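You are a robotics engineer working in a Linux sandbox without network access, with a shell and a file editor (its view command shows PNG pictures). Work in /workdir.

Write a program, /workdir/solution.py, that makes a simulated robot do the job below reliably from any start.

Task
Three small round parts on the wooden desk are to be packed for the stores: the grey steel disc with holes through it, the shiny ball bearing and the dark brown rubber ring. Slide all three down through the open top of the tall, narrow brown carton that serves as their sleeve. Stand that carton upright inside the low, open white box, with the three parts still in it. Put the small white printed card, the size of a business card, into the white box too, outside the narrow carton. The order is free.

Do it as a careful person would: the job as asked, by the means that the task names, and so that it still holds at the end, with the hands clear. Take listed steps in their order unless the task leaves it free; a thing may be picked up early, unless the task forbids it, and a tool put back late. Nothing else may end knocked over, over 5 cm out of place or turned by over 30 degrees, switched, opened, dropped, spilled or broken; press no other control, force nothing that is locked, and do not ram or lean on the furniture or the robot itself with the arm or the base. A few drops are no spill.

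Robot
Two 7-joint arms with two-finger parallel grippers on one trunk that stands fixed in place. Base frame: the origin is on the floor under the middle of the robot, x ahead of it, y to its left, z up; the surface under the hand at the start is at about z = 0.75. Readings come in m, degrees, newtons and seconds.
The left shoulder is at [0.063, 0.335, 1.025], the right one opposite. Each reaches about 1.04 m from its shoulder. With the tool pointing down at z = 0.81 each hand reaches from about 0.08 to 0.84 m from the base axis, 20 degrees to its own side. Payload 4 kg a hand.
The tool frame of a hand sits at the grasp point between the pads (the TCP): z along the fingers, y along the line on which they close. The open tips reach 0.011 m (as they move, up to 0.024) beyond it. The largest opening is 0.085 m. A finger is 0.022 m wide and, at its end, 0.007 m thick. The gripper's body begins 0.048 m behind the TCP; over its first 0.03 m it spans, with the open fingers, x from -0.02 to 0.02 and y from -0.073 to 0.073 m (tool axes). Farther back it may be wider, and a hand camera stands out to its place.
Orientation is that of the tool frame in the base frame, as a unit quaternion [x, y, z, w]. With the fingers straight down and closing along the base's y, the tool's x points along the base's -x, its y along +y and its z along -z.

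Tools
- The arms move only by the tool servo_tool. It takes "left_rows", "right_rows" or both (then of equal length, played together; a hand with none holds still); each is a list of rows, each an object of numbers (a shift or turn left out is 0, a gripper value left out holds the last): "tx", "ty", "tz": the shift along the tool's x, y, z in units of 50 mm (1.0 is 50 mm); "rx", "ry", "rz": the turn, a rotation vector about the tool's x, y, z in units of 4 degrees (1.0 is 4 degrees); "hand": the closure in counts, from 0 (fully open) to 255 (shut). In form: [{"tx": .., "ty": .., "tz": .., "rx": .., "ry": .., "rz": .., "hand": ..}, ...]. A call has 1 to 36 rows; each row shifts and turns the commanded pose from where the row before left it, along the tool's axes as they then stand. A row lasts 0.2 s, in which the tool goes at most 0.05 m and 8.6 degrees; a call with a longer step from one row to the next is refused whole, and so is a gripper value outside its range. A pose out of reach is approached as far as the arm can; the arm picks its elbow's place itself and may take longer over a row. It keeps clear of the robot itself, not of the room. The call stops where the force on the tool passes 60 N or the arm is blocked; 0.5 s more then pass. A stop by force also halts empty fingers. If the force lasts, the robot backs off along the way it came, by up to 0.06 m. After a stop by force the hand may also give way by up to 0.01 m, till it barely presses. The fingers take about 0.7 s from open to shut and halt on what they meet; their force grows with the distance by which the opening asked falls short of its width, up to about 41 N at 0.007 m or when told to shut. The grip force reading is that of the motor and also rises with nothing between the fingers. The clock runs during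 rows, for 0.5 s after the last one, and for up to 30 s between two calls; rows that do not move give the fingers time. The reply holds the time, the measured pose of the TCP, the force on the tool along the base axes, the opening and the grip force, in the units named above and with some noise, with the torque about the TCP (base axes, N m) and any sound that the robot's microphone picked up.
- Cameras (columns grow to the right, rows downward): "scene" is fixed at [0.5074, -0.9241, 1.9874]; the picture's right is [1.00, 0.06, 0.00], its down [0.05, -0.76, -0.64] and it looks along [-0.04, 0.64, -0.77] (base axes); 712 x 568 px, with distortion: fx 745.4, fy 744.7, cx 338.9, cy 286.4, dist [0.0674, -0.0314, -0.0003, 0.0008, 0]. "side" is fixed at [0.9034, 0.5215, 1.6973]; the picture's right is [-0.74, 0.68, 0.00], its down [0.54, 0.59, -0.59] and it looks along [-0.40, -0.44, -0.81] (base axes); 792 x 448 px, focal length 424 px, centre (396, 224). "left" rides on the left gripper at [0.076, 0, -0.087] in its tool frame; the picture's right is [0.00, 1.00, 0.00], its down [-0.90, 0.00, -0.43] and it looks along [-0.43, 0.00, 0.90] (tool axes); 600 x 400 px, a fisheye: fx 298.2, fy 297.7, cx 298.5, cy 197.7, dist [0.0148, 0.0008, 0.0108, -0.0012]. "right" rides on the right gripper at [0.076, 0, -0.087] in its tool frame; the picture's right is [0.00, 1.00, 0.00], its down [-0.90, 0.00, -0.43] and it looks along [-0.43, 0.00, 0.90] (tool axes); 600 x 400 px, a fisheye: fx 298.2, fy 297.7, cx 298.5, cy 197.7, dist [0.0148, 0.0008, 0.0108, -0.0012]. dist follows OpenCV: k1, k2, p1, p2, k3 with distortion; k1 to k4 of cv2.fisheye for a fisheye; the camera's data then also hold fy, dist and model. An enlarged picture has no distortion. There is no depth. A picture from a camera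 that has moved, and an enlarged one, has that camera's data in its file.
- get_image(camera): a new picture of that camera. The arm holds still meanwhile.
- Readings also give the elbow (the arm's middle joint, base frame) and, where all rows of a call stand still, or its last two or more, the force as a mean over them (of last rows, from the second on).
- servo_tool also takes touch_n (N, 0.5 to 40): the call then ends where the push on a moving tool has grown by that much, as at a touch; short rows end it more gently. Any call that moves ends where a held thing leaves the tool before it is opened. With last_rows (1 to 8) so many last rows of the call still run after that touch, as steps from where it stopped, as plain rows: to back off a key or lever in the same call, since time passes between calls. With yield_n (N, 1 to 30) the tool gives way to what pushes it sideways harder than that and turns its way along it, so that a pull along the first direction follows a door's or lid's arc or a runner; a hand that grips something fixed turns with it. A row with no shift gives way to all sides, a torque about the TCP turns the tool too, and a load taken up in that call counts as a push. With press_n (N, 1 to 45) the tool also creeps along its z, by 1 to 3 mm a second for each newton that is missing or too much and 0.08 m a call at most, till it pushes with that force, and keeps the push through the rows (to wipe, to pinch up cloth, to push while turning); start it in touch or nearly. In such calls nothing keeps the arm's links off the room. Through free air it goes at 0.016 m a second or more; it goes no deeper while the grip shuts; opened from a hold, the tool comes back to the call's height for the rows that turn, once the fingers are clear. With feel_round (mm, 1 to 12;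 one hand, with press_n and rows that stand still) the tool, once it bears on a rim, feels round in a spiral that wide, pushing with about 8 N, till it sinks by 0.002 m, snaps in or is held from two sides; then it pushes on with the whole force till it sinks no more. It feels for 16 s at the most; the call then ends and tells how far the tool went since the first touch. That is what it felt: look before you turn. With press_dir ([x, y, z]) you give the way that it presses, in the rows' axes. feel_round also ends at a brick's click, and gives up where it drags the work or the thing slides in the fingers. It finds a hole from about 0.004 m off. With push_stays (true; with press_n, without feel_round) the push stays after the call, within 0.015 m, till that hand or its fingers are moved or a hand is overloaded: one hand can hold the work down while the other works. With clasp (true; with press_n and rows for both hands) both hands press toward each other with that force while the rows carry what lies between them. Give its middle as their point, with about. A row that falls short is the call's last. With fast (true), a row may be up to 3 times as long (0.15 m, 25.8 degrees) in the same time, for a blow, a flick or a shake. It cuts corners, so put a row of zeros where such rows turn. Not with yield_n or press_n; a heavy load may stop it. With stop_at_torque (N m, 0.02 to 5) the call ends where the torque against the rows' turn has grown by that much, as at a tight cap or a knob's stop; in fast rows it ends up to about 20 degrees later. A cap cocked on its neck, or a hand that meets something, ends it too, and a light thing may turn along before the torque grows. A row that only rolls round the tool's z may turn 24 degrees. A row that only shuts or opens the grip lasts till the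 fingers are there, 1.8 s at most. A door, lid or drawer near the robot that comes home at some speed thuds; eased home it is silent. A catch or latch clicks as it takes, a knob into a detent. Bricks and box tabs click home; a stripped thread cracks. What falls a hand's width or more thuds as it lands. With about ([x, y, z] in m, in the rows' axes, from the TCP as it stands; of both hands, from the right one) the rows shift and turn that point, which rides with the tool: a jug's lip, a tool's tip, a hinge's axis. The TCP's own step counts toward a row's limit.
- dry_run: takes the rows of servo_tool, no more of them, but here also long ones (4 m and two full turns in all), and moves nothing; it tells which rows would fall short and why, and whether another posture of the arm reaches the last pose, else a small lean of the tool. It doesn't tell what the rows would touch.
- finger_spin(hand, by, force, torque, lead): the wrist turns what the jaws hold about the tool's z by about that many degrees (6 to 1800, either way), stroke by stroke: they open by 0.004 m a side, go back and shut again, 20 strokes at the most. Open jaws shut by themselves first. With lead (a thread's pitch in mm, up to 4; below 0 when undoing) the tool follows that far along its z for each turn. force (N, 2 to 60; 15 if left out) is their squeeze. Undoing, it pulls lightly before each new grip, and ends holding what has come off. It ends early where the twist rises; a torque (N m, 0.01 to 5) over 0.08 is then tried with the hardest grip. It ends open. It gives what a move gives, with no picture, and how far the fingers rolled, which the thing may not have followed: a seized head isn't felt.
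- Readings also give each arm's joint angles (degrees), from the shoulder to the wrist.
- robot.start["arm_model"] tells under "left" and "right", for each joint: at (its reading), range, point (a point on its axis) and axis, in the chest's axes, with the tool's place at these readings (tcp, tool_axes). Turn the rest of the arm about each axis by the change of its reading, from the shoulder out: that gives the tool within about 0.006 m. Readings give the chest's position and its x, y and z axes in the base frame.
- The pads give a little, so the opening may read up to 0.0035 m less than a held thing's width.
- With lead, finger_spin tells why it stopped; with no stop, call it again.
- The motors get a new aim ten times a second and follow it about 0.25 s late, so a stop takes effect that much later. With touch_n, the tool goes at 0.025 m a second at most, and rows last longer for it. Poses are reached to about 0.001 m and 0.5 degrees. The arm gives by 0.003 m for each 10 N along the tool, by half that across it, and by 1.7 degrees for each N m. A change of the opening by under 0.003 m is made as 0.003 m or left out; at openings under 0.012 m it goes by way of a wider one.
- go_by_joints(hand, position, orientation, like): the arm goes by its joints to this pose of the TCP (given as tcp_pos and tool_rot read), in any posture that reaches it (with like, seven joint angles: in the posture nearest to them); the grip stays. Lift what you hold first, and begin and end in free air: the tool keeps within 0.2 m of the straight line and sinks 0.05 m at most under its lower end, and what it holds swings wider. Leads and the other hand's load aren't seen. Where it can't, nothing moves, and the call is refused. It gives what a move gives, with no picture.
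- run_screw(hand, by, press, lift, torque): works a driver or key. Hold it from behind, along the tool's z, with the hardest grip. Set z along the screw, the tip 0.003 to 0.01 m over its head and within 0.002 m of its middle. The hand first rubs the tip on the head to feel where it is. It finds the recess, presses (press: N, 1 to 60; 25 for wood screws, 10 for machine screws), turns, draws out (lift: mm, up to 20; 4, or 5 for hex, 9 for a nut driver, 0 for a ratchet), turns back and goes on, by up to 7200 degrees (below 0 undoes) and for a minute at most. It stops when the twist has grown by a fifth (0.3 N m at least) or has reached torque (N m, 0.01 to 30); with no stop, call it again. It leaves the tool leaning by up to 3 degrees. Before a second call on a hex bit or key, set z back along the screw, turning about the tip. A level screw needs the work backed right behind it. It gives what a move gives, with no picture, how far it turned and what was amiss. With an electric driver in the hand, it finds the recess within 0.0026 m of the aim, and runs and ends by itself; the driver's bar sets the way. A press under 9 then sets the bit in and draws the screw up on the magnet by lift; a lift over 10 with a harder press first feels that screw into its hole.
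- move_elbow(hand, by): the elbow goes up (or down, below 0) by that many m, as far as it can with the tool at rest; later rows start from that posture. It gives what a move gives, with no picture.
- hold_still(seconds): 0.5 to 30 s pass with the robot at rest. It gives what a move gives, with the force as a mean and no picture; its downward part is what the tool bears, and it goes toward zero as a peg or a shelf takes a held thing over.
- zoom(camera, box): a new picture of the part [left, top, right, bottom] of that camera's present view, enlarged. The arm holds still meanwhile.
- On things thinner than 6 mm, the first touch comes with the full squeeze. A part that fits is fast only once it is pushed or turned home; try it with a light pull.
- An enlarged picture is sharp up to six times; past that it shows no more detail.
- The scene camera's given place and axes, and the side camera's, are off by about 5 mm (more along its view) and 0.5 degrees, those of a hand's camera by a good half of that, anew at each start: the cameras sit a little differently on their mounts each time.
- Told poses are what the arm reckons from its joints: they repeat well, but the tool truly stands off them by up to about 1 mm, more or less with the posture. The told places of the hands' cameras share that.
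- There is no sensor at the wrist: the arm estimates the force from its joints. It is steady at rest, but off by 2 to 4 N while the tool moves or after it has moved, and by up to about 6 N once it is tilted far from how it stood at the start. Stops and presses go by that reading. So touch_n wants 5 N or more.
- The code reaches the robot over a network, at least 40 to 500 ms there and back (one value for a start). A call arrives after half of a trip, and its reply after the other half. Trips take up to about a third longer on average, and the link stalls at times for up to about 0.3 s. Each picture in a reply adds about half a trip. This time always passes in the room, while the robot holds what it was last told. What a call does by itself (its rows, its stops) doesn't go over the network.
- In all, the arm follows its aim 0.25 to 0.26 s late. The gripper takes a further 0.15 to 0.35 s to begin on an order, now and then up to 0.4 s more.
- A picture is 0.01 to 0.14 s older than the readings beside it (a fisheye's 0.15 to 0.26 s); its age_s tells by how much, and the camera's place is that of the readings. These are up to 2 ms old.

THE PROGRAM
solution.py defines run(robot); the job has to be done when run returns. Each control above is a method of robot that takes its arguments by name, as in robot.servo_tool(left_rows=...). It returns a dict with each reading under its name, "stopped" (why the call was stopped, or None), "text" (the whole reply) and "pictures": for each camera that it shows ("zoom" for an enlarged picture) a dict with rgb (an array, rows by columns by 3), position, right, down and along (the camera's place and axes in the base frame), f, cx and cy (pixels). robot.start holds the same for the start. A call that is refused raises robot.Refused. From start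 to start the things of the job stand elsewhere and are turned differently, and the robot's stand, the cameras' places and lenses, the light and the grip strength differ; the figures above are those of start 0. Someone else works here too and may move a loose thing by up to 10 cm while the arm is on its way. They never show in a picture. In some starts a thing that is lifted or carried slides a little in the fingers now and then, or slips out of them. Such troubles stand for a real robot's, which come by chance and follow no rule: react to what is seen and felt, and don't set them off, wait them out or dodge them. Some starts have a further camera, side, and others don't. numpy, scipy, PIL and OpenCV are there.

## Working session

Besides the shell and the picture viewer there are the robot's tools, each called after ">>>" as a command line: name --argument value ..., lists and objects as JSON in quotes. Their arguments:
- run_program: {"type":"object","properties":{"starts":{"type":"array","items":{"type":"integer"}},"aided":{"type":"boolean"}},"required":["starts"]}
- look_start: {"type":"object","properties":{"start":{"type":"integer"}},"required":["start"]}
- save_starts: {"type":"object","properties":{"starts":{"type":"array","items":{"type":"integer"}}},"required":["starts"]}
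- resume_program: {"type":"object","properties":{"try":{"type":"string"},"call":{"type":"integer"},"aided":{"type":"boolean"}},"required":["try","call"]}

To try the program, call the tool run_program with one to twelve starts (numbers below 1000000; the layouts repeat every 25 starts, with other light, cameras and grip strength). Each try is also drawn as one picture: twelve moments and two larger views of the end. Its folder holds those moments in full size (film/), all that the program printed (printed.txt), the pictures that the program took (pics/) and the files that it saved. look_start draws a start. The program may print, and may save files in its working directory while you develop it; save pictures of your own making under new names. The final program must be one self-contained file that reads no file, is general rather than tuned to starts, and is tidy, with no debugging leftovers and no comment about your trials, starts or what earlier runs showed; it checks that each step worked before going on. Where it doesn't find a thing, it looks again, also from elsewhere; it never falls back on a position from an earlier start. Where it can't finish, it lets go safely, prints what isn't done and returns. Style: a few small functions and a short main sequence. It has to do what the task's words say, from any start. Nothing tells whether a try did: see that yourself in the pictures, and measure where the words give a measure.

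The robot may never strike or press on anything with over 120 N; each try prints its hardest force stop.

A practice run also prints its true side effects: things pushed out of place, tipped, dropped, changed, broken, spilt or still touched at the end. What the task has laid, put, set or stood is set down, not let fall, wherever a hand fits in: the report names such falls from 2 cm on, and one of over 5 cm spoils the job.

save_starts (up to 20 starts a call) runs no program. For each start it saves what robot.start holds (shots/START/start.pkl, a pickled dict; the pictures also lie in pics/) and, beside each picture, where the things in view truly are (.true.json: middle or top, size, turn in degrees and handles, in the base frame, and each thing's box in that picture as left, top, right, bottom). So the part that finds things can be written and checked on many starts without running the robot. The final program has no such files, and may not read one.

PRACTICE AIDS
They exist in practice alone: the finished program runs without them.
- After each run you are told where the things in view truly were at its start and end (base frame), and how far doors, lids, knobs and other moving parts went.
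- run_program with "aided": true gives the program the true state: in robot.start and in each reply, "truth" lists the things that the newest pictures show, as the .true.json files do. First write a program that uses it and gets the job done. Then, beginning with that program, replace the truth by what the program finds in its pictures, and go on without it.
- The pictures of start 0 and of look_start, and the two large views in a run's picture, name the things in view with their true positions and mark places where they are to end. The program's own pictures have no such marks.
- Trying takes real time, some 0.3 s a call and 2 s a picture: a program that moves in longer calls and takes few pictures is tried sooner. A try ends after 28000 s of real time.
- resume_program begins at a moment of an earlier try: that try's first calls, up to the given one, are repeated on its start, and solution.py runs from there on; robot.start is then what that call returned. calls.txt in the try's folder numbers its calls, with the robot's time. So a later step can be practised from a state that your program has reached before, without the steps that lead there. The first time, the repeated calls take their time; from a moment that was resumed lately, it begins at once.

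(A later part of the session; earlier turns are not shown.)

```bash
cd /workdir && cat src/a_head.py src/b_vision.py src/c_arm.py
```

```text
"""Pack three round parts into a narrow carton, stand it in a white box, and add a card."""
from contextlib import suppress
from dataclasses import dataclass, replace
from itertools import product

import cv2
import numpy as np
from scipy import ndimage
from scipy.spatial.transform import Rotation

DESK = 0.75                             # height of the desk top
CARTON = np.array([0.05, 0.07, 0.17])   # outer sizes, m
BOX = np.array([0.12, 0.16, 0.07])
CARD = np.array([0.055, 0.085, 0.001])
WALL = 0.004                            # thickness of the cardboard
UP = np.array([0.0, 0.0, 1.0])


class Setback(Exception):
    """A step did not work out: look again and repeat it."""


# ---------------------------------------------------------------- geometry

def turn(axis, degrees):
    return Rotation.from_euler(axis, degrees, degrees=True).as_matrix()


def pointing_down(yaw, pitch=0.0, roll=0.0):
    """Tool orientation with the camera's side toward `yaw`; a pitch below 0 lifts that side."""
    return Rotation.from_euler("ZYX", [yaw, pitch, roll + 180], degrees=True).as_matrix()


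def wrap(angle, period=360):
    return (angle + period / 2) % period - period / 2


def apart(a, b):
    """Level distance between two points or spots."""
    return np.hypot(a[0] - b[0], a[1] - b[1])


def to_room(spot, local):
    """Points given in the frame of a spot (x, y, yaw) on the desk, in the base frame."""
    return np.asarray(local) @ turn("z", spot[2]).T + [spot[0], spot[1], DESK]


def to_local(spot, points):
    return (np.asarray(points) - [spot[0], spot[1], DESK]) @ turn("z", spot[2])


def between(start, end, step, swing):
    """Poses on the straight way from one pose to another, without the first."""
    spin = Rotation.from_matrix(start[1].T @ end[1]).as_rotvec()
    count = int(0.99 + max(np.linalg.norm(end[0] - start[0]) / step,
                           np.degrees(np.linalg.norm(spin)) / swing))
    shares = np.linspace(0, 1, count + 1)[:, None]
    return list(zip(start[0] + shares * (end[0] - start[0]),
                    start[1] @ Rotation.from_rotvec(shares * spin).as_matrix()))[1:]


def through(poses):
    """The poses, with enough others between them to judge the way."""
    return poses[:1] + [pose for a, b in zip(poses, poses[1:]) for pose in between(a, b, 0.04, 20)]


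def above(pose, height):
    return pose[0] + height * UP, pose[1]


def behind(pose, distance):
    """The pose drawn back along its fingers."""
    return pose[0] - distance * pose[1][:, 2], pose[1]


def at_height(pose, height):
    return above(pose, height - pose[0][2])


def tip_reach(width):
    """How far the fingertips stand beyond the TCP at this opening."""
    return np.sqrt(0.05715 ** 2 - (width / 2 - 0.0055) ** 2) - 0.0326


def tip_drop(rotation, width):
    """How far the lowest corner of the pads lies under the TCP."""
    return 0.011 * abs(rotation[2, 0]) - tip_reach(width) * rotation[2, 2]


def hand_balls(width):
    """Fingers, body and camera of a hand as balls (x, y, z, radius) in the tool frame."""
    y, tip = width / 2, tip_reach(width)
    half = [(0.007, y + 0.0035, tip - 0.004, 0.005), (-0.007, y + 0.0035, tip - 0.004, 0.005),
            (0.006, y + 0.005, tip - 0.014, 0.007), (-0.006, y + 0.005, tip - 0.014, 0.007),
            (0, y + 0.007, tip - 0.027, 0.012), (0, y + 0.012, tip - 0.046, 0.018),
            (0, y / 2 + 0.036, tip / 2 - 0.054, 0.018), (0, y / 6 + 0.049, -0.062, 0.018),
            (0, 0.035, -0.08, 0.025), (0.06, 0.025, -0.15, 0.025)]
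    middle = [(0, 0, -0.076, 0.028), (0.082, 0, -0.1, 0.026), (0.05, 0, -0.115, 0.022),
              (-0.04, 0, -0.1, 0.026)] + [(0, 0, -z, 0.048) for z in np.arange(0.11, 0.32, 0.04)]
    return np.array(half + [(a, -b, c, r) for a, b, c, r in half] + middle)


def placed(balls, pose):
    """Balls of the tool frame, in the base frame."""
    return np.c_[balls[:, :3] @ pose[1].T + pose[0], balls[:, 3]]


# ---------------------------------------------------------------- seeing

LIGHT, YELLOW, RED = np.array([1, 1, 1]) / 3, np.array([0, 1, -1]), np.array([1, -1, 0])
BLUE, WOODEN = np.array([0, 0, 1]), np.array([3, -1, -1]) / 2
SURE = 0.42                             # likeness from which a thing counts as seen
CELL = 0.002
AREA = np.stack(np.meshgrid(np.arange(0.1, 1.1, CELL), np.arange(-0.8, 0.8, CELL), [0],
                            indexing="ij"), -1)[:, :, 0]


class View:
    """A hand camera's picture, which tells the log colour seen at points of the room."""

    def __init__(self, picture, shift=0.0, hidden=()):
        self.picture = picture
        self.eye = np.asarray(picture["position"]) + shift
        self.axes = np.array([picture["right"], picture["down"], picture["along"]])
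        self.colour = np.log(picture["rgb"].astype(np.float32) + 15)
        blind = np.ones(self.colour.shape[:2], np.uint8)
        cv2.circle(blind, (int(picture["cx"]), int(picture["cy"])), int(1.08 * picture["f"]), 0, -1)
        for *centre, radius in hidden:
            size = picture["f"] * radius / np.linalg.norm(centre - self.eye)
            cv2.circle(blind, self.pixels(centre).astype(int).tolist(), int(size + 3), 1, -1)
        self.colour[blind > 0] = np.nan

    def pixels(self, points):
        lens = self.picture
        x, y, z = np.moveaxis((points - self.eye) @ self.axes.T, -1, 0)
        off_axis = np.hypot(x, y) + 1e-9
        angle = np.arctan2(off_axis, z)
        scale = angle * np.polyval([*lens["dist"][::-1], 1], np.minimum(angle, 1.5) ** 2) / off_axis
        return np.stack([lens["cx"] + lens["f"] * scale * x,
                         lens["cy"] + lens["fy"] * scale * y], -1) - 0.5

    def at(self, points):
        """Colours at an array of points; NaN where they aren't in sight."""
        where = self.pixels(points).astype(np.float32).reshape(len(points), -1, 2)
        return cv2.remap(self.colour, where, None, cv2.INTER_LINEAR,
                         borderValue=(np.nan,) * 3).reshape(points.shape)


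@dataclass
class Outline:
    """An edge of a thing, in pieces, across which a tone (None: any) falls by about `step`."""
    points: np.ndarray      # piece, point, xyz in the thing's frame
    normals: np.ndarray
    tone: np.ndarray = None
    step: float = 0.35
    reach: tuple = (0.002, 0.002)   # how far the tone is compared on the high and the low side
    yaws: range = range(1)
    least: int = 5          # so many pieces have to be in sight

    def probes(self):
        """Points just on the high side and just on the low side of the edge."""
        offsets = np.outer([-self.reach[0], self.reach[1]], [0.3, 0.65, 1])
        return self.points + offsets[:, :, None, None, None] * self.normals

    def raised(self, height):
        return replace(self, points=self.points + height * UP)


def pieces(corners):
    """Points and outward normals along a level, anticlockwise polyline."""
    start, end = np.array(corners[:-1], float), np.array(corners[1:], float)
    points = start[:, None] + np.linspace(0.1, 0.9, 6)[:, None] * (end - start)[:, None]
    normals = np.cross(end - start, UP) / np.linalg.norm(end - start, axis=1, keepdims=True)
    return points, np.broadcast_to(normals[:, None], points.shape)


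def rectangle(size, inward=False):
    corners = np.array([(1, 0, 2), (1, 1, 2), (0, 1, 2), (-1, 1, 2), (-1, 0, 2), (-1, -1, 2),
                        (0, -1, 2), (1, -1, 2), (1, 0, 2)]) * size / 2
    return pieces(corners[::-1] if inward else corners)


def circles(*sizes):
    """Circles as (radius, height of the +x half, of the other half); a radius below 0 faces in."""
    angle = np.radians(np.arange(0, 360, 7.5)).reshape(8, 6)
    normals = np.stack([np.cos(angle), np.sin(angle), 0 * angle], -1)
    points = [radius * normals + np.where(normals[..., :1] > 0, near, far) * UP
              for radius, near, far in sizes]
    return np.concatenate(points), np.concatenate([normals] * len(sizes))


HOLLOW = np.array([2 * WALL, 2 * WALL, 0])
OUTLINES = {
    "carton": Outline(*rectangle(CARTON - HOLLOW, True), LIGHT, 0.5, (0.003, 0.005), range(0, 180, 6)),
    "box": Outline(*rectangle(BOX - HOLLOW, True), LIGHT, 0.2, (0.003, 0.005), range(0, 180, 3)),
    "card": Outline(*rectangle(CARD), BLUE, 0.6, (0.004, 0.004), range(0, 180, 6)),
    "part": Outline(*circles((0.0205, 0.009, 0.009)), -YELLOW, 0.2, (0.006, 0.009)),
    "bearing": Outline(*circles((-0.0168, 0.012, 0.012), (0.0103, 0.012, 0.012)), LIGHT, 0.2),
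    "ring": Outline(*circles((0.0215, 0, 0.009), (0.0138, 0.009, 0)), None, 0.42),
    "disc": Outline(*circles((0.019, 0.014, 0.014)), None, 0.42),
    "edge": Outline(*np.delete(pieces([(x, 0, 0) for x in np.arange(0.003, 0.21, 0.012)]), range(3, 11), 1)),
    "corner": Outline(*pieces([(0, y, 0) for y in (-0.6, -0.45, -0.3, -0.15)]
                              + [(x, 0, 0) for x in (0, 0.06, 0.12, 0.18, 0.24)]),
                      -WOODEN, 0.25, (0.008, 0.008), range(-20, 21)),
}


def known_mean(values, axis, least=1):
    """Mean of the values that aren't NaN; NaN where fewer than `least` are known."""
    count = np.isfinite(values).sum(axis)
    return np.where(count >= least, np.nansum(values, axis) / np.maximum(count, 1), np.nan)


def likeness(outline, views, spots):
    """For each spot, how well the views show the outline there: about 0 to 1."""
    probes = outline.probes()
    turned = np.einsum("sij,...j->s...i", turn("z", spots[:, 2:]), probes)
    points = turned + (spots * [1, 1, 0] + DESK * UP)[:, None, None, None, None]
    scores = []
    for view in views:
        colour = view.at(points)
        change = (colour[:, 0] - colour[:, 1]).mean(1)
        tone = outline.tone
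        if tone is None:
            tone = known_mean(change, 2)[:, :, None]
            tone /= np.linalg.norm(tone, axis=-1, keepdims=True) + 1e-9
        piece = known_mean(np.tanh((change * tone).sum(-1) / outline.step), 2, 3)
        mean = known_mean(piece, 1, outline.least)
        scores.append(mean - 0.7 * known_mean(np.abs(piece - mean[:, None]), 1))
    ranked = np.sort(np.nan_to_num(scores, nan=0.0), 0)
    return ranked[-min(len(views), 3):].mean(0)


def climb(score, start, span, rounds=5):
    """The best value near `start` and its score, on ever finer grids."""
    best = np.array(start, float)
    grid = np.array(list(product(*[np.linspace(-s, s, 5) if s else [0] for s in span])))
    for level in range(rounds):
        tried = best + grid / 2 ** level
        scores = score(tried)
        best = tried[np.argmax(scores)]
    return best, scores.max()


def candidates(outline, views, region, count):
    """Rough spots in a region of AREA where the views, laid over each other, show the outline."""
    rows, columns = ndimage.find_objects(ndimage.maximum_filter(region, 121).astype(int))[0]
    plane = AREA[rows, columns] + (DESK + outline.points[..., 2].mean()) * UP
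    layers = []
    for view in views:
        tone = view.at(plane) @ outline.tone
        around = cv2.blur(np.nan_to_num(tone), (31, 31)) / (cv2.blur(1.0 * np.isfinite(tone), (31, 31)) + 1e-9)
        layers.append(np.tanh((tone - around) / outline.step / 2))
    fused = np.nan_to_num(known_mean(np.array(layers), 0)).astype(np.float32)
    responses = []
    for yaw in outline.yaws:
        cells = np.round(outline.probes() @ turn("z", yaw).T / CELL).astype(int)[..., :2]
        half = np.abs(cells).max() + 3
        kernel = np.zeros((2 * half + 1,) * 2, np.float32)
        for side, sign in zip(cells + half, (1, -1)):
            np.add.at(kernel, (side[..., 0], side[..., 1]), sign)
        responses.append(cv2.filter2D(fused, -1, cv2.GaussianBlur(kernel, (0, 0), 0.7)))
    best, which = np.max(responses, 0), np.argmax(responses, 0)
    peaks = np.argwhere((best == ndimage.maximum_filter(best, 11)) & region[rows, columns])
    peaks = sorted(map(tuple, peaks), key=lambda peak: -best[peak])[:count]
    return [(*plane[peak][:2], outline.yaws[which[peak]]) for peak in peaks]


def refine(outline, views, rough, span=0.003):
    """The spot near a rough one where the outline fits best, and its likeness."""
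    swing = outline.yaws.step * 0.6 if len(outline.yaws) > 1 else 0
    return climb(lambda spots: likeness(outline, views, spots), rough, (span, span, swing))


def find(outline, views, region, count=12):
    """The spots in a region that show the outline, the best first."""
    fits = [refine(outline, views, rough) for rough in candidates(outline, views, region, count)]
    spots = []
    for spot, score in sorted(fits, key=lambda fit: -fit[1]):
        if score > SURE and all(apart(spot, other) > 0.03 for other in spots):
            spots.append(spot)
    return spots


def around(spot, radius):
    """The region of AREA within a radius of a spot."""
    return np.linalg.norm(AREA[..., :2] - spot[:2], axis=-1) < radius


def confirm(name, view, expected, radius=0.016, rise=0.0):
    """The exact spot of a thing that should be within a radius of an expected one."""
    spots = find(OUTLINES[name].raised(rise), [view], around(expected, radius), 3)
    twist = wrap(spots[0][2] - expected[2], 180) if spots else np.inf
    if abs(twist) > 800 * radius:
        raise Setback(f"the {name} is not where it was expected")
    return np.array([*spots[0][:2], expected[2] + twist])


def comb(outline, view, rough, spans):
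    """The best fit of a sharp outline within spans of x, y and yaw, and its likeness."""
    def score(spots):
        return likeness(outline, [view], spots)

    tried = rough + np.array(list(product(*[np.linspace(-s, s, 27) if s else [0] for s in spans])))
    return climb(score, tried[np.argmax(score(tried))], np.divide(spans, 13), 3)


def confirm_part(view, expected):
    """The exact spot of the round part near an expected one, or None."""
    toward = view.eye - expected
    rough = np.array([*expected[:2], np.degrees(np.arctan2(toward[1], toward[0]))])
    for name in ("bearing", "ring", "disc"):
        spot, score = comb(OUTLINES[name], view, rough, (0.014, 0.014, 0))
        if score > SURE:
            return spot
    return None


def bare_wood(views):
    """The region of AREA where the views show the bare desk top."""
    plane = AREA + DESK * UP
    ahead = (np.abs(plane[..., 0] - 0.62) < 0.12) & (np.abs(plane[..., 1]) < 0.35)
    votes = []
    for view in views:
        hue = cv2.GaussianBlur(view.at(plane) @ np.c_[RED, YELLOW], (5, 5), 1)
        off = np.linalg.norm((hue - np.nanmedian(hue[ahead], 0)) / [0.1, 0.17], axis=-1)
        votes.append(np.where(np.isfinite(off), off < 1, np.nan))
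    wood = ndimage.binary_opening(known_mean(np.array(votes), 0) > 0.3, iterations=2)
    labels, _ = ndimage.label(wood)
    return labels == np.bincount(labels[ahead & wood]).argmax()


def camera_shift(pictures, position, rotation, width):
    """Where the hand camera truly sits, in the tool frame, from the outline of the open pads."""
    y, tip = width / 2, tip_reach(width)
    edges = [((0.011, y + 0.001, tip), (0.011, y + 0.006, tip), (0, 0, 1)),
             ((0.009, y, tip), (-0.009, y, tip), (0, -1, 0)),
             ((-0.011, y, tip - 0.003), (-0.011, y, tip - 0.034), (0, -1, 0))]
    probes = np.array([[np.linspace(a, b, 10) + gap * np.array(out) for a, b, out in edges]
                       for gap in (0.0004, 0.0009, 0.0015, -0.0004, -0.0009, -0.0015)])
    probes = np.concatenate([probes, probes * [1, -1, 1]], 1)
    warmth = np.mean([np.abs(picture["rgb"] @ [1, 0, -0.8]) for picture in pictures], 0)
    view = View(pictures[-1])

    def contrast(shifts):
        pixels = view.pixels((probes - shifts[:, None, None, None]) @ rotation.T + position)
        seen = ndimage.map_coordinates(warmth, np.moveaxis(pixels, -1, 0)[::-1], order=1)
        return (seen[:, :3] - seen[:, 3:]).mean((1, 2, 3))

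    tried = np.array(list(product(np.arange(-0.009, 0.0091, 0.001), repeat=3)))
    return climb(contrast, tried[np.argmax(contrast(tried))], [0.001] * 3)[0] - [0.002, 0, 0]


# ---------------------------------------------------------------- arms

TRAVEL = DESK + 0.37                    # height at which the hands go from place to place
OPEN = 0.0855
UPPER_ARM, FOREARM, HAND = 0.4208, 0.3143, 0.3095
SWIVELS = np.arange(-60, 61, 10)        # how far the elbow may swing to either side
CAMERA = np.array([0.076, 0, -0.087])   # the hand camera's place and axes in the tool frame
CAMERA_DOWN, CAMERA_ALONG = np.array([-0.9, 0, -0.43]), np.array([-0.43, 0, 0.9])


def in_the_way(width, load=()):
    """Balls round what blocks a hand camera's view: the fingers and their load."""
    hand = hand_balls(width)
    return np.array([*hand[hand[:, 2] > -0.09], *load])


def peeks(pose, balls, name, spot):
    """Poses beside a given one from which the camera sees a thing's outline past the balls."""
    points = to_room(spot, OUTLINES[name].points.reshape(-1, 3))
    for heading in range(0, 360, 45):
        for distance in (0.06, 0.09, 0.12, 0.15):
            position = pose[0] + turn("z", spot[2] + heading) @ [distance, 0, 0]
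            rays = (points - position) @ pose[1] - CAMERA
            rays /= np.linalg.norm(rays, axis=1, keepdims=True)
            miss = np.linalg.norm(np.cross(rays[:, None], balls[:, :3] - CAMERA), axis=-1) - balls[:, 3]
            framed = (np.abs(rays @ CAMERA_DOWN) < 0.55) & (rays @ CAMERA_ALONG > 0.6)
            if np.mean(framed & (miss.min(1) > 0.004)) > 0.75:
                yield position, pose[1]
                break


@dataclass
class Load:
    """A thing in a hand: a pose in which to set it down, and balls round it in the tool frame."""
    name: str
    rest: tuple
    balls: tuple = ()


class Arm:
    """One arm with its gripper and camera. A pose is (position, rotation matrix) of the tool."""

    def __init__(self, robot, side):
        self.robot, self.side = robot, side
        self.sign = 1 if side == "left" else -1
        self.senses = [-self.sign, 1, self.sign, 1, self.sign, 1, self.sign]
        model = robot.start["arm_model"][side]
        self.limits = np.array(model["range"])
        self.shoulder = np.add(robot.start["chest position"], model["point"][1])
        self.shift = None       # correction of the camera's place
        self.parked = False
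        self.load = None
        self.note(robot.start)

    def note(self, reply, aim=None):
        """Take over the readings; rows count from the last aim as long as that was reached."""
        self.pose = (np.array(reply[f"{self.side}_tcp_pos"]),
                     Rotation.from_quat(reply[f"{self.side}_tool_rot"]).as_matrix())
        self.joints = np.array(reply[f"{self.side}_joint angles"])
        self.width = reply[f"{self.side}_width"]
        self.squeeze = reply[f"{self.side}_finger_force"]
        reached = aim and not reply["stopped"] and np.linalg.norm(aim[0] - self.pose[0]) < 0.003
        self.aim = aim if reached else self.pose
        return reply

    def play(self, rows, aim, **options):
        self.parked = False
        return self.note(self.robot.servo_tool(**{f"{self.side}_rows": rows}, **options), aim)

    def rows(self, poses):
        rows = []
        for (p0, r0), (p1, r1) in zip([self.aim] + poses, poses):
            row = np.r_[(p1 - p0) @ r0 / 0.05, Rotation.from_matrix(r0.T @ r1).as_rotvec(True) / 4]
            rows.append(dict(zip(("tx", "ty", "tz", "rx", "ry", "rz"), row.tolist())))
        return rows

    def steer(self, pose, step, swing, **options):
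        """Go straight to a pose; returns why the way ended early, or None."""
        way = between(self.aim, pose, step, swing)
        for first in range(0, len(way), 36):
            poses = way[first:first + 36]
            stopped = self.play(self.rows(poses), poses[-1], **options)["stopped"]
            if stopped:
                return stopped
        return "it fell short" if np.linalg.norm(pose[0] - self.pose[0]) > 0.012 else None

    def move(self, pose, step=0.03, swing=6):
        stopped = self.steer(pose, step, swing)
        self.check_load()
        if stopped and "left the tool" in stopped:
            stopped = self.steer(pose, step, swing)
        if stopped:
            raise Setback(f"the {self.side} hand did not arrive: {stopped}")

    def creep(self, pose):
        """Go slowly, and no farther than to a touch; returns the distance still left."""
        self.steer(pose, 0.004, 2, touch_n=7)
        return np.linalg.norm(pose[0] - self.pose[0])

    def swing(self, pose, joints, splits=2):
        """Rise, and go by the joints to a pose in free air; by halves if the way is too long."""
        self.rise()
        self.parked = False
        try:
            reply = self.robot.go_by_joints(
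                hand=self.side, position=pose[0].tolist(), like=joints.tolist(),
                orientation=Rotation.from_matrix(pose[1]).as_quat().tolist())
        except self.robot.Refused:
            if not splits:
                raise
            half = (self.joints + joints) / 2
            self.swing(self.aloft(self.pose_at(half)), half, splits - 1)
            return self.swing(pose, joints, splits - 1)
        self.note(reply, pose)
        self.check_load()
        if reply["stopped"]:
            raise Setback(f"the {self.side} arm was stopped: {reply['stopped']}")

    def rise(self):
        if self.pose[0][2] < TRAVEL - 0.02:
            self.move(self.aloft(self.aim))

    def aloft(self, pose):
        """The pose at travel height over this one, drawn in as far as the arm's reach asks."""
        position = np.array([*pose[0][:2], max(TRAVEL, pose[0][2])])
        wrist = position - HAND * pose[1][:, 2] - self.shoulder
        room = np.sqrt((0.95 * (UPPER_ARM + FOREARM)) ** 2 - wrist[2] ** 2)
        position[:2] -= wrist[:2] * max(0, 1 - room / np.linalg.norm(wrist[:2]))
        return position, pose[1]

    def grip(self, width):
        self.play([{"hand": float(np.clip(255 * (1 - width / OPEN), 0, 255))}], self.aim)

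    def grip_gently(self, width):
        """Shut in small steps on a frail thing of about this width, till the fingers feel it."""
        for opening in np.arange(width + 0.007, width - 0.011, -0.0033):
            self.grip(opening)
            if self.squeeze > 4.5:
                return

    def release(self, width):
        self.check_load()
        self.load = None
        self.grip(width)

    def check_load(self):
        if self.load and not self.feels_something():
            name, self.load = self.load.name, None
            raise Setback(f"the {name} is not in the {self.side} hand")

    def feels_something(self):
        return self.width > 0.0004 and self.squeeze > 2

    def picture(self):
        self.play([{}], self.aim)
        return self.robot.get_image(camera=self.side)["pictures"][self.side], self.pose

    def view(self, picture, pose):
        hidden = in_the_way(self.width, self.load.balls if self.load else ())
        return View(picture, pose[1] @ self.shift, placed(hidden, pose))

    def look(self):
        return self.view(*self.picture())

    def slack(self, joints):
        """For each posture, how far its joints stay from their stops and from a straight wrist."""
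        slack = np.minimum(joints - self.limits[:, 0], self.limits[:, 1] - joints).min((0, 2))
        return np.minimum(slack, joints[..., 5].min(0) - 8)

    def can_follow(self, poses):
        """Whether the arm can go straight on through the poses from the posture that it has."""
        fan = self.postures(through([self.aim] + poses))
        if fan is None:
            return False
        akin = np.abs(fan[0][0] - self.joints)[:, 4:].max(1) < 25
        return bool(np.any(self.slack(fan[0])[akin] > 12))

    def pose_at(self, joints):
        angles = joints * self.senses
        upper = turn("ZYZ", angles[:3])
        lower = upper @ turn("y", angles[3])
        flange = lower @ turn("ZYZ", angles[4:])
        return self.shoulder + (UPPER_ARM * upper + FOREARM * lower + HAND * flange) @ UP, flange * [-1, -1, 1]

    def postures(self, poses):
        """Joint angles [pose, swivel, joint] and elbows [pose, swivel]; None if out of reach."""
        reach = np.array([p - HAND * r[:, 2] for p, r in poses])[:, None] - self.shoulder
        length = np.linalg.norm(reach, axis=-1, keepdims=True)
        if length.max() > UPPER_ARM + FOREARM - 0.01 or length.min() < 0.26:
            return None
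        along = reach / length
        aside = np.cross(UP, along) / np.linalg.norm(along[..., :2], axis=-1, keepdims=True)
        swivel = np.radians(SWIVELS)[:, None]
        out = np.cos(swivel) * np.cross(along, aside) + np.sin(swivel) * aside
        lift = np.arccos((UPPER_ARM ** 2 + length ** 2 - FOREARM ** 2) / (2 * UPPER_ARM * length))
        upper = np.cos(lift) * along + np.sin(lift) * out
        lower = (reach - UPPER_ARM * upper) / FOREARM
        hinge = np.cross(out, along)
        frames = [np.stack([np.cross(hinge, z), hinge, z], -1) for z in (upper, lower)]
        flange = np.array([r * [-1, -1, 1] for _, r in poses])[:, None]
        shoulder, wrist = twists(frames[0]), twists(np.swapaxes(frames[1], -1, -2) @ flange)
        leans_back = (upper * along)[..., :2].sum(-1) < 0
        shoulder[leans_back] = shoulder[leans_back] * [1, -1, 1] + [180, 0, 180]
        bend = np.degrees(np.arccos((upper * lower).sum(-1, keepdims=True)))
        joints = wrap(np.concatenate([shoulder, bend, wrist], -1) * self.senses)
        return np.unwrap(joints, period=360, axis=0), self.shoulder + UPPER_ARM * upper


def twists(frames):
    """The z-y-z angles of rotation matrices."""
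    return np.degrees(np.stack([np.arctan2(frames[..., 1, 2], frames[..., 0, 2]),
                                np.arccos(np.clip(frames[..., 2, 2], -1, 1)),
                                np.arctan2(frames[..., 2, 1], -frames[..., 2, 0])], -1))
```

```bash
cd /workdir && cat src/d_scene.py src/e_parts.py
```

```text
# ---------------------------------------------------------------- the desk, and ways over it

CLUTTER = 0.1                           # height allowed for whatever else lies on the desk
CHAIR = 0.26                            # and for a chair's back in front of it


@dataclass
class Plan:
    """Poses for one arm to pass through, and its joint angles aloft over the first of them."""
    arm: Arm
    poses: list
    joints: np.ndarray
    merit: float


def best(plans):
    return max(filter(None, plans), key=lambda plan: plan.merit, default=None)


class Desk:
    """What has been seen on the desk, and the two arms that work over it."""

    def __init__(self, robot):
        self.arms = self.left, self.right = Arm(robot, "left"), Arm(robot, "right")
        self.corner = None      # the near left corner as a spot: its x runs along the left edge
        self.room = None        # for each cell of AREA, the distance to the other things
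        self.spots, self.parts = {}, []
        self.mirages = []       # spots where a close look showed no part
        self.packed = 0         # parts let into the carton
        self.setbacks = self.surveys = 0
        self.chance = np.random.default_rng(0)

    def search(self):
        """Find all the things anew; look again from other places while one is missing."""
        for _ in range(3):
            self.survey()
            if len(self.spots) == 3 and self.packed + len(self.parts) >= 3:
                return

    def survey(self):
        """Look over the whole desk with both hands."""
        views, offset = [], 0.03 * np.sin(2 * self.surveys)
        self.surveys += 1
        for arm in self.arms:
            self.park(arm)
        for arm in self.arms:
            rotation = pointing_down(0, -27)
            poses = [(np.array([x + offset, arm.sign * (y - 2 * offset), TRAVEL]), rotation)
                     for x, y in ((0.4, 0.38), (0.56, 0.3), (0.72, 0.12), (0.56, 0.04), (0.4, 0.1))]
            self.begin(self.plan(arm, poses), OPEN)
            shots = []
            for pose in poses:
                arm.move(pose, 0.045)
                shots.append(arm.picture())
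            arm.shift = camera_shift([picture for picture, _ in shots], *arm.pose, arm.width)
            views += [arm.view(*shot) for shot in shots]
        self.read(views)
        if "box" in self.spots and "card" not in self.spots:
            self.peer_into_box()

    def peer_into_box(self):
        """Look for the card straight down into each end of the box."""
        for end in (-0.05, 0.05):
            view = self.look_at(to_room(self.spots["box"], [0, end, 0.1]), self.arms, lean=0)
            for spot in find(OUTLINES["card"].raised(WALL), [view], around(self.spots["box"], 0.07)):
                self.spots["card"] = spot
                return

    def read(self, views):
        wood = bare_wood(views)
        if self.corner is None:
            corners = find(OUTLINES["corner"], views, ndimage.binary_dilation(wood, iterations=25), 40)
            if not corners:
                raise Setback("the desk's corner is not in sight")
            self.corner = corners[0]
        local = to_local(self.corner, AREA)
        top = (local[..., 0] > 0) & (local[..., 1] < 0)
        region = top & ndimage.binary_dilation(wood, iterations=40)
        found = {name: find(OUTLINES[name], views, region) for name in ("box", "carton", "card")}
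        self.spots = {name: spots[0] for name, spots in found.items() if spots}
        parts = find(OUTLINES["part"], views, top & ndimage.binary_closing(wood | ~top, iterations=30))
        self.parts = [part for part in parts if sum(apart(part, m) < 0.01 for m in self.mirages) < 2][:3]
        clutter = ndimage.binary_opening(top & ~wood, iterations=9)
        clutter[clutter] = self.gaps(AREA[clutter] + DESK * UP) > 0.035
        for name, radius in (("box", BOX[1] / 2), ("card", CARD[1] * 0.7)):
            if name in self.spots:
                clutter &= ~around(self.spots[name], radius)
        self.room = CELL * ndimage.distance_transform_edt(~clutter)

    def in_box(self, name):
        """Whether the middle of the named thing was seen inside the white box."""
        if not {name, "box"} <= set(self.spots):
            return False
        middle = to_local(self.spots["box"], to_room(self.spots[name], [0, 0, 0]))
        return bool(np.all(np.abs(middle[:2]) < BOX[:2] / 2 - 0.02))

    def blocks(self, skip):
        """The known obstacles as (spot, middle, size)."""
        if self.corner is not None and "chair" not in skip:
            yield self.corner, (-0.1, -1.3, 0), (0.14, 2, 2 * CHAIR)
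        if "carton" in self.spots and "carton" not in skip:
            yield self.spots["carton"], (0, 0, CARTON[2] / 2), CARTON
        if "box" in self.spots:
            for way in np.array([(1, 0, 0), (-1, 0, 0), (0, 1, 0), (0, -1, 0)]):
                yield self.spots["box"], (way * (BOX - WALL) + UP * BOX) / 2, np.where(way, WALL, BOX)
        for index, part in enumerate(self.parts):
            if index not in skip:
                yield part, (0, 0, 0), (0.04, 0.04, 0.028)

    def gaps(self, points, skip=()):
        """Distance from each point to the nearest known obstacle."""
        gaps = np.full(points.shape[:-1], 1.0)
        for spot, middle, size in self.blocks(skip):
            out = np.abs(to_local(spot, points) - middle) - np.divide(size, 2)
            gaps = np.minimum(gaps, np.linalg.norm(np.maximum(out, 0), axis=-1))
        return gaps

    def clutter_gaps(self, points):
        """Distance from each point to whatever else lies on the desk."""
        if self.room is None:
            return np.ones(len(points))
        level = ndimage.map_coordinates(self.room, ((points - AREA[0, 0]) / CELL).T[:2],
                                        order=0, mode="nearest")
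        return np.hypot(level, np.maximum(points[:, 2] - DESK - CLUTTER, 0))

    def bare_room(self, points):
        """How much bare desk lies round the place under each point, the loose things aside."""
        points = np.atleast_2d(points) * [1, 1, 0] + DESK * UP
        local = to_local(self.corner, points)
        off_box = np.abs(to_local(self.spots["box"], points)) - BOX / 2
        return np.min([self.clutter_gaps(points), local[:, 0], -local[:, 1], off_box.max(1)], 0)

    def risk(self, pose):
        """The cost of holding a thing where it would not fall on bare desk."""
        return 12 * np.clip(0.07 - self.bare_room(pose[0])[0], 0, 0.1)

    def clearance(self, way, width, skip=()):
        """How near a hand comes, on its way, to the known obstacles and to the other things."""
        balls = np.concatenate([placed(hand_balls(width), pose) for pose in way])
        return ((self.gaps(balls[:, :3], skip) - balls[:, 3]).min(),
                (self.clutter_gaps(balls[:, :3]) - balls[:, 3]).min())

    def plan(self, arm, poses, width=OPEN, skip=(), cost=0.0, like=None):
        """A plan to come from aloft and pass through the poses; None where that isn't safe."""
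        corners = [arm.aloft(poses[0])] + poses
        if arm.postures(corners) is None:
            return None
        way = through(corners)
        gap, loose = self.clearance(way, width, skip)
        fan = arm.postures(way) if gap > 0.006 else None
        if fan is None:
            return None
        joints, elbows = fan
        wrists = np.array([behind(pose, HAND)[0] for pose in way])[:, None]
        links = np.array([elbows + share * (end - elbows) for end in (arm.shoulder, wrists)
                          for share in (0.1, 0.3, 0.5, 0.7)])
        slack = arm.slack(joints) * (self.gaps(links[:, ::2]).min((0, 1)) > 0.065)
        change = (joints[0] - arm.joints) / 500 if like is None else (joints[0] - like) / 200
        ease = np.where(slack > 7, np.minimum(slack, 25) / 25 - np.abs(SWIVELS) / 90
                        - np.abs(joints[0, :, 4]) / 400 - np.abs(change).max(1), -np.inf)
        if ease.max() == -np.inf:
            return None
        merit = ease.max() + 80 * min(gap, 0.025) + 100 * min(loose, 0.015) - cost
        variety = self.chance.uniform(0, min(0.3 * self.setbacks, 1))
        return Plan(arm, poses, joints[0, ease.argmax()], merit + variety)

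    def park(self, arm):
        if not arm.parked:
            pose = np.array([0.35, arm.sign * 0.65, TRAVEL + 0.03]), pointing_down(arm.sign * 30, -10)
            arm.swing(pose, self.plan(arm, [pose]).joints)
            arm.parked = True

    def low_way(self, plan):
        """Poses that bring a loaded hand straight to a plan's start, as low as is safe; or none."""
        ends = plan.arm.aim, plan.poses[0]
        for height in np.linspace(max(end[0][2] for end in ends), TRAVEL, 8):
            way = [at_height(end, height) for end in ends]
            if min(self.clearance(through(way), plan.arm.width)) > 0.045:
                return way if plan.arm.can_follow(way + plan.poses) else []
        return []

    def begin(self, plan, width=None, alone=True):
        """Clear the other arm away and go to the plan's first pose; returns the arm."""
        if plan is None:
            raise Setback("no safe way was found for the next move")
        arm = plan.arm
        if width and arm.load:
            raise Setback(f"the {arm.side} hand is not free")
        if alone:
            self.park(self.left if arm is self.right else self.right)
        way = self.low_way(plan) if arm.load else []
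        if not way:
            arm.swing(arm.aloft(plan.poses[0]), plan.joints)
        if width:
            arm.grip(width)
        for pose in way + plan.poses[:1]:
            arm.move(pose)
        return arm

    def look_at(self, point, arms, aside=0.0, lean=0.15):
        """A close view from above and a little from the robot's side, where the desk doesn't glare."""
        def plans():
            for arm, yaw, pitch, height in product(arms, range(-90, 91, 30), (-28, -15), (0.24, 0.32, 0.4)):
                rotation = pointing_down(yaw, pitch)
                eye = point + [-lean * height, aside, height]
                yield self.plan(arm, [(eye - rotation @ CAMERA, rotation)],
                                cost=abs(yaw) / 200 + pitch / 10 + 6 * height + arm.parked)

        return self.begin(best(plans()), OPEN).look()

    def update(self, name, view, **options):
        self.spots[name] = confirm(name, view, self.spots[name], **options)


# ---------------------------------------------------------------- the round parts

PART_OPEN, PART_SHUT = 0.064, 0.018     # the rubber ring only holds fast when it is well squashed
PART_BALL = 0.026                       # radius of a ball that covers a held part


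def part_pose(spot, rotation):
    """The pose in which the very ends of the pads take a part that lies at a spot."""
    pad = rotation @ [-0.014 * rotation[2, 0], 0, tip_reach(0.04)]
    return np.array([*(spot - pad)[:2], DESK + 0.0015 + tip_drop(rotation, 0.038)]), rotation


def mouth_pose(carton, rotation, held):
    """The pose that dips a held part into the carton's mouth, the fingers just over the rim."""
    height = DESK + CARTON[2] + 0.006 + tip_drop(rotation, 0.038)
    return np.array([*(carton - rotation @ held)[:2], height]), rotation


def plan_insert(desk, arm, taken_pitch):
    """The part only fits on edge, so the hand pitches over between taking and letting go."""
    carton, held = desk.spots["carton"], tip_reach(0.04) * UP
    hidden = in_the_way(0.04, [(*held, PART_BALL)])

    def plans():
        for side, skew, tilt in product((0, 180), (0, -10, 10), range(60, 81 + min(taken_pitch, 0), 10)):
            pose = mouth_pose(carton, pointing_down(carton[2] + side + skew, taken_pitch - tilt), held)
            for peek in peeks(above(pose, 0.05), hidden, "carton", carton) if arm.postures([pose]) else ():
                cost = abs(skew) / 20 + (80 - tilt) / 40 + 3 * apart(peek[0], pose[0]) + desk.risk(peek)
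                yield desk.plan(arm, [peek, above(pose, 0.03), pose], 0.05, ["carton"], cost)

    return best(plans())


def plan_pick(desk):
    """The best way to take one of the parts such that the same hand can put it into the carton."""
    def plans():
        for arm, pitch in product(desk.arms, range(-20, 31, 10)):
            insert = plan_insert(desk, arm, pitch)
            for index, yaw in product(range(len(desk.parts)), range(0, 360, 15)) if insert else ():
                pose = part_pose(desk.parts[index], pointing_down(yaw, pitch))
                yield desk.plan(arm, [above(pose, 0.055), pose], PART_OPEN, [index],
                                (pitch / 30) ** 2 - insert.merit, insert.joints)

    return best(plans())


def pick_part(desk, plan):
    """Take a part off the desk."""
    hover = plan.poses[0]
    desk.parts.sort(key=lambda part: apart(part, hover[0]))
    arm = desk.begin(plan, PART_OPEN)
    spot = confirm_part(arm.look(), desk.parts[0])
    if spot is None:
        desk.mirages.append(desk.parts[0])
        raise Setback("a part is not where it was expected")
    pose = part_pose(spot, hover[1])
    arm.move(above(pose, 0.025), 0.015)
    if arm.creep(pose) > 0.004:
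        raise Setback("the fingers met something on the way down")
    arm.grip(PART_SHUT)
    held = (to_room(spot, 0.006 * UP) - arm.pose[0]) @ arm.pose[1] * [1, 0, 1]
    arm.load = Load("part", pose, [(*held, PART_BALL)])
    del desk.parts[0]
    arm.move(hover, 0.015)


def insert_part(desk, arm):
    """Turn the held part on edge over the carton and let it slide in."""
    pitch = -np.degrees(np.arcsin(arm.load.rest[1][2, 0]))
    plan = plan_insert(desk, arm, round(pitch))
    desk.update("carton", desk.begin(plan).look())
    pose = mouth_pose(desk.spots["carton"], plan.poses[0][1], arm.load.balls[0][:3])
    arm.move(above(pose, 0.03), 0.02)
    if arm.creep(pose) > 0.004:
        arm.move(above(pose, 0.05), 0.01)
        raise Setback("the part did not enter the carton")
    arm.release(0.052)
    desk.packed += 1
    arm.move(above(pose, 0.04), 0.01)
    desk.update("carton", desk.look_at(to_room(desk.spots["carton"], 0.1 * UP), [arm]), radius=0.05)


def pack_parts(desk):
    """Put the parts into the carton, the handiest first; move the carton if it is in the way."""
    while desk.parts:
        plan = plan_pick(desk)
        if plan:
            pick_part(desk, plan)
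            insert_part(desk, plan.arm)
        else:
            shift_carton(desk)
```

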